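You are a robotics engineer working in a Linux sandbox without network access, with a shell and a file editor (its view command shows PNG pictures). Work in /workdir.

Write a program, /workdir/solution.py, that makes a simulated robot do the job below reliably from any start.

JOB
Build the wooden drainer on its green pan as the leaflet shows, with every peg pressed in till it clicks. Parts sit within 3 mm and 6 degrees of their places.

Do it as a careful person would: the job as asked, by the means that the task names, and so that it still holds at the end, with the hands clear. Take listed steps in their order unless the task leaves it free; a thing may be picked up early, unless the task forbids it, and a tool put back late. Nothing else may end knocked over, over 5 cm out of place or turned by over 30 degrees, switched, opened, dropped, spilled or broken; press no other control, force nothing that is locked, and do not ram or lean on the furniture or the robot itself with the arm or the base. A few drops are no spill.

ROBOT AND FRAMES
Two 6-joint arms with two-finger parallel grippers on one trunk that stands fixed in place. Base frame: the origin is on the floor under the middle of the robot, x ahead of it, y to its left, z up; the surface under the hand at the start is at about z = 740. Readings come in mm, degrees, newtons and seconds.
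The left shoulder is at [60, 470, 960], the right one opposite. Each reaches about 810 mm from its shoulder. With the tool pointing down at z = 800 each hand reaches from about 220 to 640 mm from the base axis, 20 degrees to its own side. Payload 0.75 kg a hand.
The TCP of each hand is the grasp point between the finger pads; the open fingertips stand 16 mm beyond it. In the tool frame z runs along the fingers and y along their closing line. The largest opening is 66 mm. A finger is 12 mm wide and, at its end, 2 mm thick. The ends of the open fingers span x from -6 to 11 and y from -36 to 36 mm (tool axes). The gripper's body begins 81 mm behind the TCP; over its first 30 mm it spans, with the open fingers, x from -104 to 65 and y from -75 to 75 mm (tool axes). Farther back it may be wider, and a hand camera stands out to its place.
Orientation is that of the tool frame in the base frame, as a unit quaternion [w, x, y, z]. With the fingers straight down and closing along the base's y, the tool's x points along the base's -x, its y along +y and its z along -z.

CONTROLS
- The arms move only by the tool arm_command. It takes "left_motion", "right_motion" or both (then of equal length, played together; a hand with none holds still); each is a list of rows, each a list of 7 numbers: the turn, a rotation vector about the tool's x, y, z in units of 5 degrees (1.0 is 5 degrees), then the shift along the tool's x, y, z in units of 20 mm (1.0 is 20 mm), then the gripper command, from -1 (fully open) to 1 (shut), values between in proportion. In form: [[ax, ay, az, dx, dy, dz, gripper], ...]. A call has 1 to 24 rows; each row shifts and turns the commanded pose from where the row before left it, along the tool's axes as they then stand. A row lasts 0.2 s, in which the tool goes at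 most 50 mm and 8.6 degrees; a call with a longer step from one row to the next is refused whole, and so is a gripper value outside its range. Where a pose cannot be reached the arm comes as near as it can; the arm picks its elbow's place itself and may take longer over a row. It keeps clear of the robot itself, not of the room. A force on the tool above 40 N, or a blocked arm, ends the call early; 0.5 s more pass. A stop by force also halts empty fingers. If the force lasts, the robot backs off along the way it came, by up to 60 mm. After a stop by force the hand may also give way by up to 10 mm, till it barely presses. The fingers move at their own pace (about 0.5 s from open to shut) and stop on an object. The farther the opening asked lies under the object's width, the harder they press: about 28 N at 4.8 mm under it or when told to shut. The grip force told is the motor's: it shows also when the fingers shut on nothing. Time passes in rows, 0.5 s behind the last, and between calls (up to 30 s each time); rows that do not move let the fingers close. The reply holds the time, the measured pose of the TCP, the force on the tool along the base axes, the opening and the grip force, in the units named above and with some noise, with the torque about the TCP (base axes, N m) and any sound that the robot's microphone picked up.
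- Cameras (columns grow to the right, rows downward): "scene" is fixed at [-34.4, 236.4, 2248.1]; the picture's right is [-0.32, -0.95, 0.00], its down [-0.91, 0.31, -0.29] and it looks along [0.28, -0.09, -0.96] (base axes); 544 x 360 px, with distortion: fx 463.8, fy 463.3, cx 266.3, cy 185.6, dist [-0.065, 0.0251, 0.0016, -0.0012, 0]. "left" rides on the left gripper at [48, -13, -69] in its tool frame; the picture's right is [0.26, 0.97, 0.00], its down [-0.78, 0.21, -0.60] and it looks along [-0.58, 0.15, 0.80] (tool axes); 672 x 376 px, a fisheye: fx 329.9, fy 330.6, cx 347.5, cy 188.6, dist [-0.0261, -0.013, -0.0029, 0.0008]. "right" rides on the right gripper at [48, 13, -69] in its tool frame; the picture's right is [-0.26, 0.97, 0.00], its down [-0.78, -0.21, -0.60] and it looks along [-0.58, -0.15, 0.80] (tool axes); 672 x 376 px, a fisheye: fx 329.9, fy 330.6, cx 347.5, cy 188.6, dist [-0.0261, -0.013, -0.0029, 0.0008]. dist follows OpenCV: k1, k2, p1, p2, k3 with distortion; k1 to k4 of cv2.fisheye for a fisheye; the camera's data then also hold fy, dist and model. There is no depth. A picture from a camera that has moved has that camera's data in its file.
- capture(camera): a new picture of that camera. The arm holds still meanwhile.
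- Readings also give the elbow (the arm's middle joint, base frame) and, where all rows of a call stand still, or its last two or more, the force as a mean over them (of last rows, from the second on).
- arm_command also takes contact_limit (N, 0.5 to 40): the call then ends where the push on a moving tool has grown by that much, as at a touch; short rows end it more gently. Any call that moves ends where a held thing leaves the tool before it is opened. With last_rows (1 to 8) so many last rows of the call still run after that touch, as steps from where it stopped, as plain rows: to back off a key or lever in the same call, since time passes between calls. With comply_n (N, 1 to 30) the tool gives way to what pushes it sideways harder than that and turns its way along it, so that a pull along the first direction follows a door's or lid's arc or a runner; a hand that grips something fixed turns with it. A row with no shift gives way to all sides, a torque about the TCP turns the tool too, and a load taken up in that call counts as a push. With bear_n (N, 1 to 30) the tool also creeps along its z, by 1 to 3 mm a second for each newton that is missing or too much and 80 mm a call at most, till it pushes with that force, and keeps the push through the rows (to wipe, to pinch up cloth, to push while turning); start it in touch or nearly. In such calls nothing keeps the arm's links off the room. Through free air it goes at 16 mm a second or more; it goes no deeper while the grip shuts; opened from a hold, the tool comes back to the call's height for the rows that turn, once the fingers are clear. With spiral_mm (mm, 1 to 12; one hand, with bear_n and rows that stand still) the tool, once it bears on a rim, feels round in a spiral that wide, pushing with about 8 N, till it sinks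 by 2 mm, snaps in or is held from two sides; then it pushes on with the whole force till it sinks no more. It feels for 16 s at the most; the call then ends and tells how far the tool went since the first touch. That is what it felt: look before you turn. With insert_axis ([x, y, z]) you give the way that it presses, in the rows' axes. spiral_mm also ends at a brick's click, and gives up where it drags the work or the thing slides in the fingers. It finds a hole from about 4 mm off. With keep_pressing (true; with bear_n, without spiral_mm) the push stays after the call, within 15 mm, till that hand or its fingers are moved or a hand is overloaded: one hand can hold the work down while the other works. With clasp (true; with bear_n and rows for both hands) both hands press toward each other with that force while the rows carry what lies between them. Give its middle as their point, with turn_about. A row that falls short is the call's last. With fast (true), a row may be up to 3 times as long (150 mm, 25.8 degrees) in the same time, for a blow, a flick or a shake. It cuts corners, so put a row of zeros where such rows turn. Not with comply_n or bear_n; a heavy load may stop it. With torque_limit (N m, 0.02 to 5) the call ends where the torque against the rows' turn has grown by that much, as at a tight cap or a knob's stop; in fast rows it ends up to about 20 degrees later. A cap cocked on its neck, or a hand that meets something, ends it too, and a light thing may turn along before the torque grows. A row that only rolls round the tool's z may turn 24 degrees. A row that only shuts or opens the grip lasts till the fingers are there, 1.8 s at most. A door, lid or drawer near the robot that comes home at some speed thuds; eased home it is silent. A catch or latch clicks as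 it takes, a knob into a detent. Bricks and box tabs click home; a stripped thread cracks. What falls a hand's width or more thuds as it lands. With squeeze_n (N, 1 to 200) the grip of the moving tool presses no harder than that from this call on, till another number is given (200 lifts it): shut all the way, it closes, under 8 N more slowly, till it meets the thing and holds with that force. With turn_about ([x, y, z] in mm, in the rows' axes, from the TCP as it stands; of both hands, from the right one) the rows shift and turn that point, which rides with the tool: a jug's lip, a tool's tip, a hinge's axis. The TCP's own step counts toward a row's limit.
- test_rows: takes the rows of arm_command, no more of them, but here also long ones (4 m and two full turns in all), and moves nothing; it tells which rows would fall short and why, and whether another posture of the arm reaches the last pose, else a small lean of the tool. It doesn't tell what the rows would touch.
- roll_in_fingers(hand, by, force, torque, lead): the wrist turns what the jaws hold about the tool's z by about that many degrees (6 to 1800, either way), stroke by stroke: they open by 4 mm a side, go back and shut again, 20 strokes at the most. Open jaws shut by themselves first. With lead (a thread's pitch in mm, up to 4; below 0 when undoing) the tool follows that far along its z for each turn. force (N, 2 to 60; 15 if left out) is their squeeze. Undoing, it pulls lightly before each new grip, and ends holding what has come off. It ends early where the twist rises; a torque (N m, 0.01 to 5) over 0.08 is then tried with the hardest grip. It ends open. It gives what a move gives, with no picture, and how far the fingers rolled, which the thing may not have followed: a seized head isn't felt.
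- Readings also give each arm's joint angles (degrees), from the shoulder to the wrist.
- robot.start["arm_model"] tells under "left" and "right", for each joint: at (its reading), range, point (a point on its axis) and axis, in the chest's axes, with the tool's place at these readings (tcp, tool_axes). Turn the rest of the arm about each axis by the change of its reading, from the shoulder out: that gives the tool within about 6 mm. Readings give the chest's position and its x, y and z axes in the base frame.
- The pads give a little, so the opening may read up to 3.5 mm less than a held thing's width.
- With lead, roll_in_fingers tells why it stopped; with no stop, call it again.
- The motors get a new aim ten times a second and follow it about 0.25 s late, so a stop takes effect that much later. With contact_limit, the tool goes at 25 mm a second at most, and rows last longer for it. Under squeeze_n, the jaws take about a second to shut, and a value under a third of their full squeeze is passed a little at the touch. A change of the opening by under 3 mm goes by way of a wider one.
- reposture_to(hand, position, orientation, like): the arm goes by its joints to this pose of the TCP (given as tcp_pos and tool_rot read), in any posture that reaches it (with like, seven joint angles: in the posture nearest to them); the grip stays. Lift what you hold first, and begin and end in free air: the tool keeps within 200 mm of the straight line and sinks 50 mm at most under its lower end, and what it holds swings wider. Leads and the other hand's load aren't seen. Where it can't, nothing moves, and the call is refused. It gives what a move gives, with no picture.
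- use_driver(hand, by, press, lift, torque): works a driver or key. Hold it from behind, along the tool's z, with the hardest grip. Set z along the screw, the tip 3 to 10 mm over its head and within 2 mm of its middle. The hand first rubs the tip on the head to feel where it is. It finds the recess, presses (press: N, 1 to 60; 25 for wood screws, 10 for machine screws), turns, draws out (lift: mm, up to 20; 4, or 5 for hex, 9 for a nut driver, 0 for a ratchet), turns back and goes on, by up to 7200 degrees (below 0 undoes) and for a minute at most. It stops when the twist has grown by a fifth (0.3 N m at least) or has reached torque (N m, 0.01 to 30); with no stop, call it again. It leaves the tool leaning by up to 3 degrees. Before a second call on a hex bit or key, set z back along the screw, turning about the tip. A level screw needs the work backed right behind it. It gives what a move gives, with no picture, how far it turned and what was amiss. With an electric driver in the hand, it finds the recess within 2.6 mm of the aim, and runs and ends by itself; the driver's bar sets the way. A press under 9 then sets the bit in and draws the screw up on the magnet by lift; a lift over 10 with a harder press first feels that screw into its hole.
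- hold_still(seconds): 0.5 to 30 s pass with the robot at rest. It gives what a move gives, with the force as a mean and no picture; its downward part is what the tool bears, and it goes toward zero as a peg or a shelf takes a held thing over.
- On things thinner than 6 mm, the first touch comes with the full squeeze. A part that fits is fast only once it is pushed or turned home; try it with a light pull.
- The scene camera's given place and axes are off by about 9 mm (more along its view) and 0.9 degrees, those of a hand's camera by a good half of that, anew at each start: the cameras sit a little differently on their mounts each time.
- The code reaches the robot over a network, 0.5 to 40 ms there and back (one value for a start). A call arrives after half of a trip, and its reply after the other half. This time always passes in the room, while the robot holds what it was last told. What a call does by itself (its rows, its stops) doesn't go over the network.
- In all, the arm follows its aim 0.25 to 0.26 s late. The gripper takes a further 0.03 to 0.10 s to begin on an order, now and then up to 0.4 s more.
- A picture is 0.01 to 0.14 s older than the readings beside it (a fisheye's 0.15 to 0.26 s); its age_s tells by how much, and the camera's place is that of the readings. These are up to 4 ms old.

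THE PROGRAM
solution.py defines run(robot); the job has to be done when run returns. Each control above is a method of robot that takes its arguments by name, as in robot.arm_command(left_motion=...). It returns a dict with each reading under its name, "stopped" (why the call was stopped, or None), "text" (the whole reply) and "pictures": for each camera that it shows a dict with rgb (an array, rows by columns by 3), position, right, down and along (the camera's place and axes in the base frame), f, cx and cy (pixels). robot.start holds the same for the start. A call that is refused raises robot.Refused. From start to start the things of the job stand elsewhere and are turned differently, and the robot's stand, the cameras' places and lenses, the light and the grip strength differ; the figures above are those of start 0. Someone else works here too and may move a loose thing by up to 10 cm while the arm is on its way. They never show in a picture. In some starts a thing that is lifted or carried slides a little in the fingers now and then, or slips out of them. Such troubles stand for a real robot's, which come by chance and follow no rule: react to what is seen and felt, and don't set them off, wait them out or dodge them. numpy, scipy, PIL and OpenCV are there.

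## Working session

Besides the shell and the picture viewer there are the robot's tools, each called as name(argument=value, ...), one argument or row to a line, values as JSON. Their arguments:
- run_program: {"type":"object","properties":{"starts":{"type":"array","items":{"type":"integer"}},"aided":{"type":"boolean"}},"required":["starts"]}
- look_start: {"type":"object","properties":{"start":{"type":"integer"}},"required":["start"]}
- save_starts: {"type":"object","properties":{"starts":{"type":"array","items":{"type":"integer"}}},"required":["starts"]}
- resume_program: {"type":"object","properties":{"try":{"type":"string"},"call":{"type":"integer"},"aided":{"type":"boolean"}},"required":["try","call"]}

Start 0 reads:
time_s: 0.0
left_tcp_pos: [287.0, 41.2, 1053.4]
left_tool_rot: [-0.004, 0.001, 1.0, 0.006]
left_contact_force: [0.2, 1.3, -0.4]
left_wrist_torque: [-0.03, 0.01, -0.01]
left_gripper_width: 65.7
left_grip_force: 0.0
left_joint angles: [62.1, 28.0, 0.0, 51.3, 0.1, 101.6, 62.0]
left_elbow: [150.8, 296.6, 1196.3]
right_tcp_pos: [359.2, -214.5, 995.5]
right_tool_rot: [-0.003, -0.001, 1.0, -0.003]
right_contact_force: [-1.4, -0.3, -0.6]
right_wrist_torque: [-0.02, 0.0, 0.0]
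right_gripper_width: 65.9
right_grip_force: 0.1
right_joint angles: [40.5, 7.9, 0.0, 92.4, -0.1, 80.3, 40.4]
right_elbow: [136.2, -406.1, 1248.1]
chest position: [0.1, -0.0, 960.1]
chest axes: [[1.0, 0.0, 0.0], [0.0, 1.0, 0.0], [0.0, 0.0, 1.0]]
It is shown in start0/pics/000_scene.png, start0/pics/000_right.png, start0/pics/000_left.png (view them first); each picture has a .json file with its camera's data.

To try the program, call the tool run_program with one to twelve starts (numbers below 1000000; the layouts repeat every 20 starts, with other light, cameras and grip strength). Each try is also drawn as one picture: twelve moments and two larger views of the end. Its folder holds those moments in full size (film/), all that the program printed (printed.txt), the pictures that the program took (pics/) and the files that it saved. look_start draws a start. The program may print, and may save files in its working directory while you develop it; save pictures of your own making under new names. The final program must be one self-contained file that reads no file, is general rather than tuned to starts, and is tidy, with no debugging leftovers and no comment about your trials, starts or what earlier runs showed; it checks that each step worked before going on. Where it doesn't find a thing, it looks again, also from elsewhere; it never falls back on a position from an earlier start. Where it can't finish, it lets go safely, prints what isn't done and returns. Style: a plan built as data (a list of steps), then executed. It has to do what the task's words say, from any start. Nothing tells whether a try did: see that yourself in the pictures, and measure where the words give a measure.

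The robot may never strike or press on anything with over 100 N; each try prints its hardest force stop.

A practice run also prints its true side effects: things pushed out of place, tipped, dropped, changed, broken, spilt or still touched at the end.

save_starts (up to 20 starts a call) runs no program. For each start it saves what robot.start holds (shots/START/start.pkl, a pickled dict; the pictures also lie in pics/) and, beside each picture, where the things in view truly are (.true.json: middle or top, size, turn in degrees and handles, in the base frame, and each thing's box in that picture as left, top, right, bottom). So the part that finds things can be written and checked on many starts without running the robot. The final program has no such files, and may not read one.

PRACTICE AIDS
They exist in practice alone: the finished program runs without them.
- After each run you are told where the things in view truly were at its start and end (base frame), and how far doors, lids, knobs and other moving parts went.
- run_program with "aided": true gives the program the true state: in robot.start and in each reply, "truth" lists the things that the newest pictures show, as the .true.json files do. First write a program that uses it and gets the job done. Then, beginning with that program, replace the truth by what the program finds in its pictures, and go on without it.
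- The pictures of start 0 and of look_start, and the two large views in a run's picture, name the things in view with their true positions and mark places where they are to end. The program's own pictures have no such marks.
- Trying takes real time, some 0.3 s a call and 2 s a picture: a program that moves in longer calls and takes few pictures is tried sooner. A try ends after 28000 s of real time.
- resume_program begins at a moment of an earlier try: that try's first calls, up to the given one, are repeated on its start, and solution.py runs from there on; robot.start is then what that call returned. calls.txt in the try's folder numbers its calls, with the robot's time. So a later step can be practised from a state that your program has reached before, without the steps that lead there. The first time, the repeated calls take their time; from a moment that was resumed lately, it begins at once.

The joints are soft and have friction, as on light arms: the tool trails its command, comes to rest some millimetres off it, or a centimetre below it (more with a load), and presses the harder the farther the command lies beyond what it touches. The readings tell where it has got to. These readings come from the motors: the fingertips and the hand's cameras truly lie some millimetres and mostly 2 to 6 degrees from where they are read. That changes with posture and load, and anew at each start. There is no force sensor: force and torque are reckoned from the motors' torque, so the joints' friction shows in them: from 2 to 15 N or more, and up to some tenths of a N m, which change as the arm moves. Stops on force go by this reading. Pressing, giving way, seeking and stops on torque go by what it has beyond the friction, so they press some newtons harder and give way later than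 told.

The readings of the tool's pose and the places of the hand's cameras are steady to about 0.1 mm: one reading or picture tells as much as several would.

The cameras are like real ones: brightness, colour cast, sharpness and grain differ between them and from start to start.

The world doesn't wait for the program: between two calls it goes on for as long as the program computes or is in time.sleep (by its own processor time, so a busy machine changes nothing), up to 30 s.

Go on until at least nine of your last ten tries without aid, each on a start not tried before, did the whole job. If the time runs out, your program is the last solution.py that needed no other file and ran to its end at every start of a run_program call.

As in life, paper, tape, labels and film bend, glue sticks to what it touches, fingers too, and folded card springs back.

```bash
cd /workdir; ls -laR . | head -50; nproc; free -g; python3 -c "import cv2, numpy, scipy; print(cv2.__version__, numpy.__version__, scipy.__version__)"; for f in start0/pics/*.json; do echo $f; cat $f; echo; done
```

```text
.:
total 16
drwxr-xr-x  4 agent agent 4096 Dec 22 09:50 .
drwxr-xr-x 22 root  root  4096 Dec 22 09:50 ..
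drwxr-xr-x  2 agent agent 4096 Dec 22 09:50 pics
drwxr-xr-x  3 agent agent 4096 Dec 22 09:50 start0

./pics:
total 8
drwxr-xr-x 2 agent agent 4096 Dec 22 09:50 .
drwxr-xr-x 4 agent agent 4096 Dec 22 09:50 ..

./start0:
total 12
drwxr-xr-x 3 agent agent 4096 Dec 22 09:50 .
drwxr-xr-x 4 agent agent 4096 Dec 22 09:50 ..
drwxr-xr-x 2 agent agent 4096 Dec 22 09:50 pics

./start0/pics:
total 1008
drwxr-xr-x 2 agent agent   4096 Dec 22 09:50 .
drwxr-xr-x 3 agent agent   4096 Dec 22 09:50 ..
-rw-r--r-- 1 agent agent    270 Jan  1  1970 000_left.json
-rw-r--r-- 1 agent agent 375627 Jan  1  1970 000_left.png
-rw-r--r-- 1 agent agent    276 Jan  1  1970 000_right.json
-rw-r--r-- 1 agent agent 341850 Jan  1  1970 000_right.png
-rw-r--r-- 1 agent agent    274 Jan  1  1970 000_scene.json
-rw-r--r-- 1 agent agent 289922 Jan  1  1970 000_scene.png
2
               total        used        free      shared  buff/cache   available
Mem:               3           0           3           0           0           3
Swap:              0           0           0
4.12.0 2.3.5 1.16.1
start0/pics/000_left.json
{"position": [240.1, 27.6, 1122.5], "right": [-0.254, 0.9672, 0.0143], "down": [0.7804, 0.1961, 0.5938], "along": [0.5715, 0.162, -0.8044], "f": 329.9, "cx": 347.5, "cy": 188.6, "fy": 330.6, "dist": [-0.0261, -0.013, -0.0029, 0.0008], "model": "fisheye", "age_s": 0.224}
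start0/pics/000_right.json
{"position": [311.0, -201.4, 1064.0], "right": [0.2553, 0.9668, -0.0088], "down": [0.7799, -0.2006, 0.5928], "along": [0.5714, -0.1583, -0.8053], "f": 329.9, "cx": 347.5, "cy": 188.6, "fy": 330.6, "dist": [-0.0261, -0.013, -0.0029, 0.0008], "model": "fisheye", "age_s": 0.204}
start0/pics/000_scene.json
{"position": [-34.4, 236.4, 2248.1], "right": [-0.3219, -0.9468, 0.0], "down": [-0.9059, 0.308, -0.2908], "along": [0.2753, -0.0936, -0.9568], "f": 463.8, "cx": 266.3, "cy": 185.6, "fy": 463.3, "dist": [-0.065, 0.0251, 0.0016, -0.0012, 0], "model": "radial", "age_s": 0.047}
```

View /workdir/start0/pics/000_scene.png

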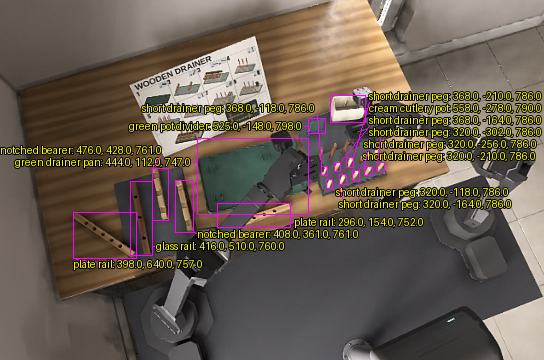

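View /workdir/start0/pics/000_right.png

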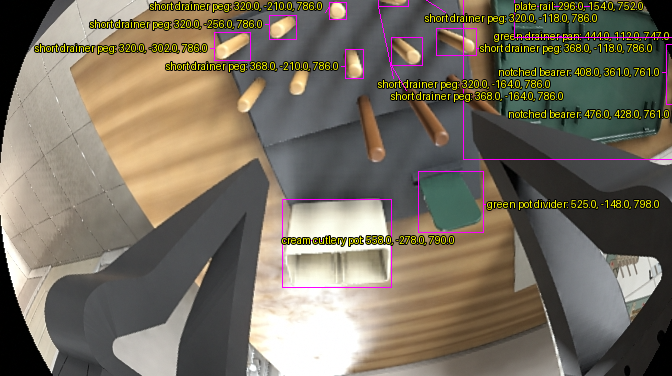

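View /workdir/start0/pics/000_left.png

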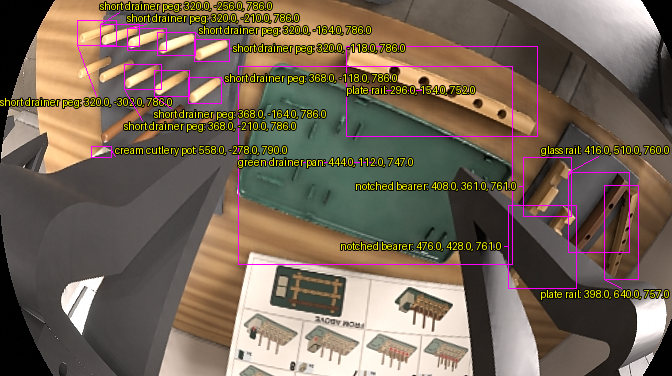

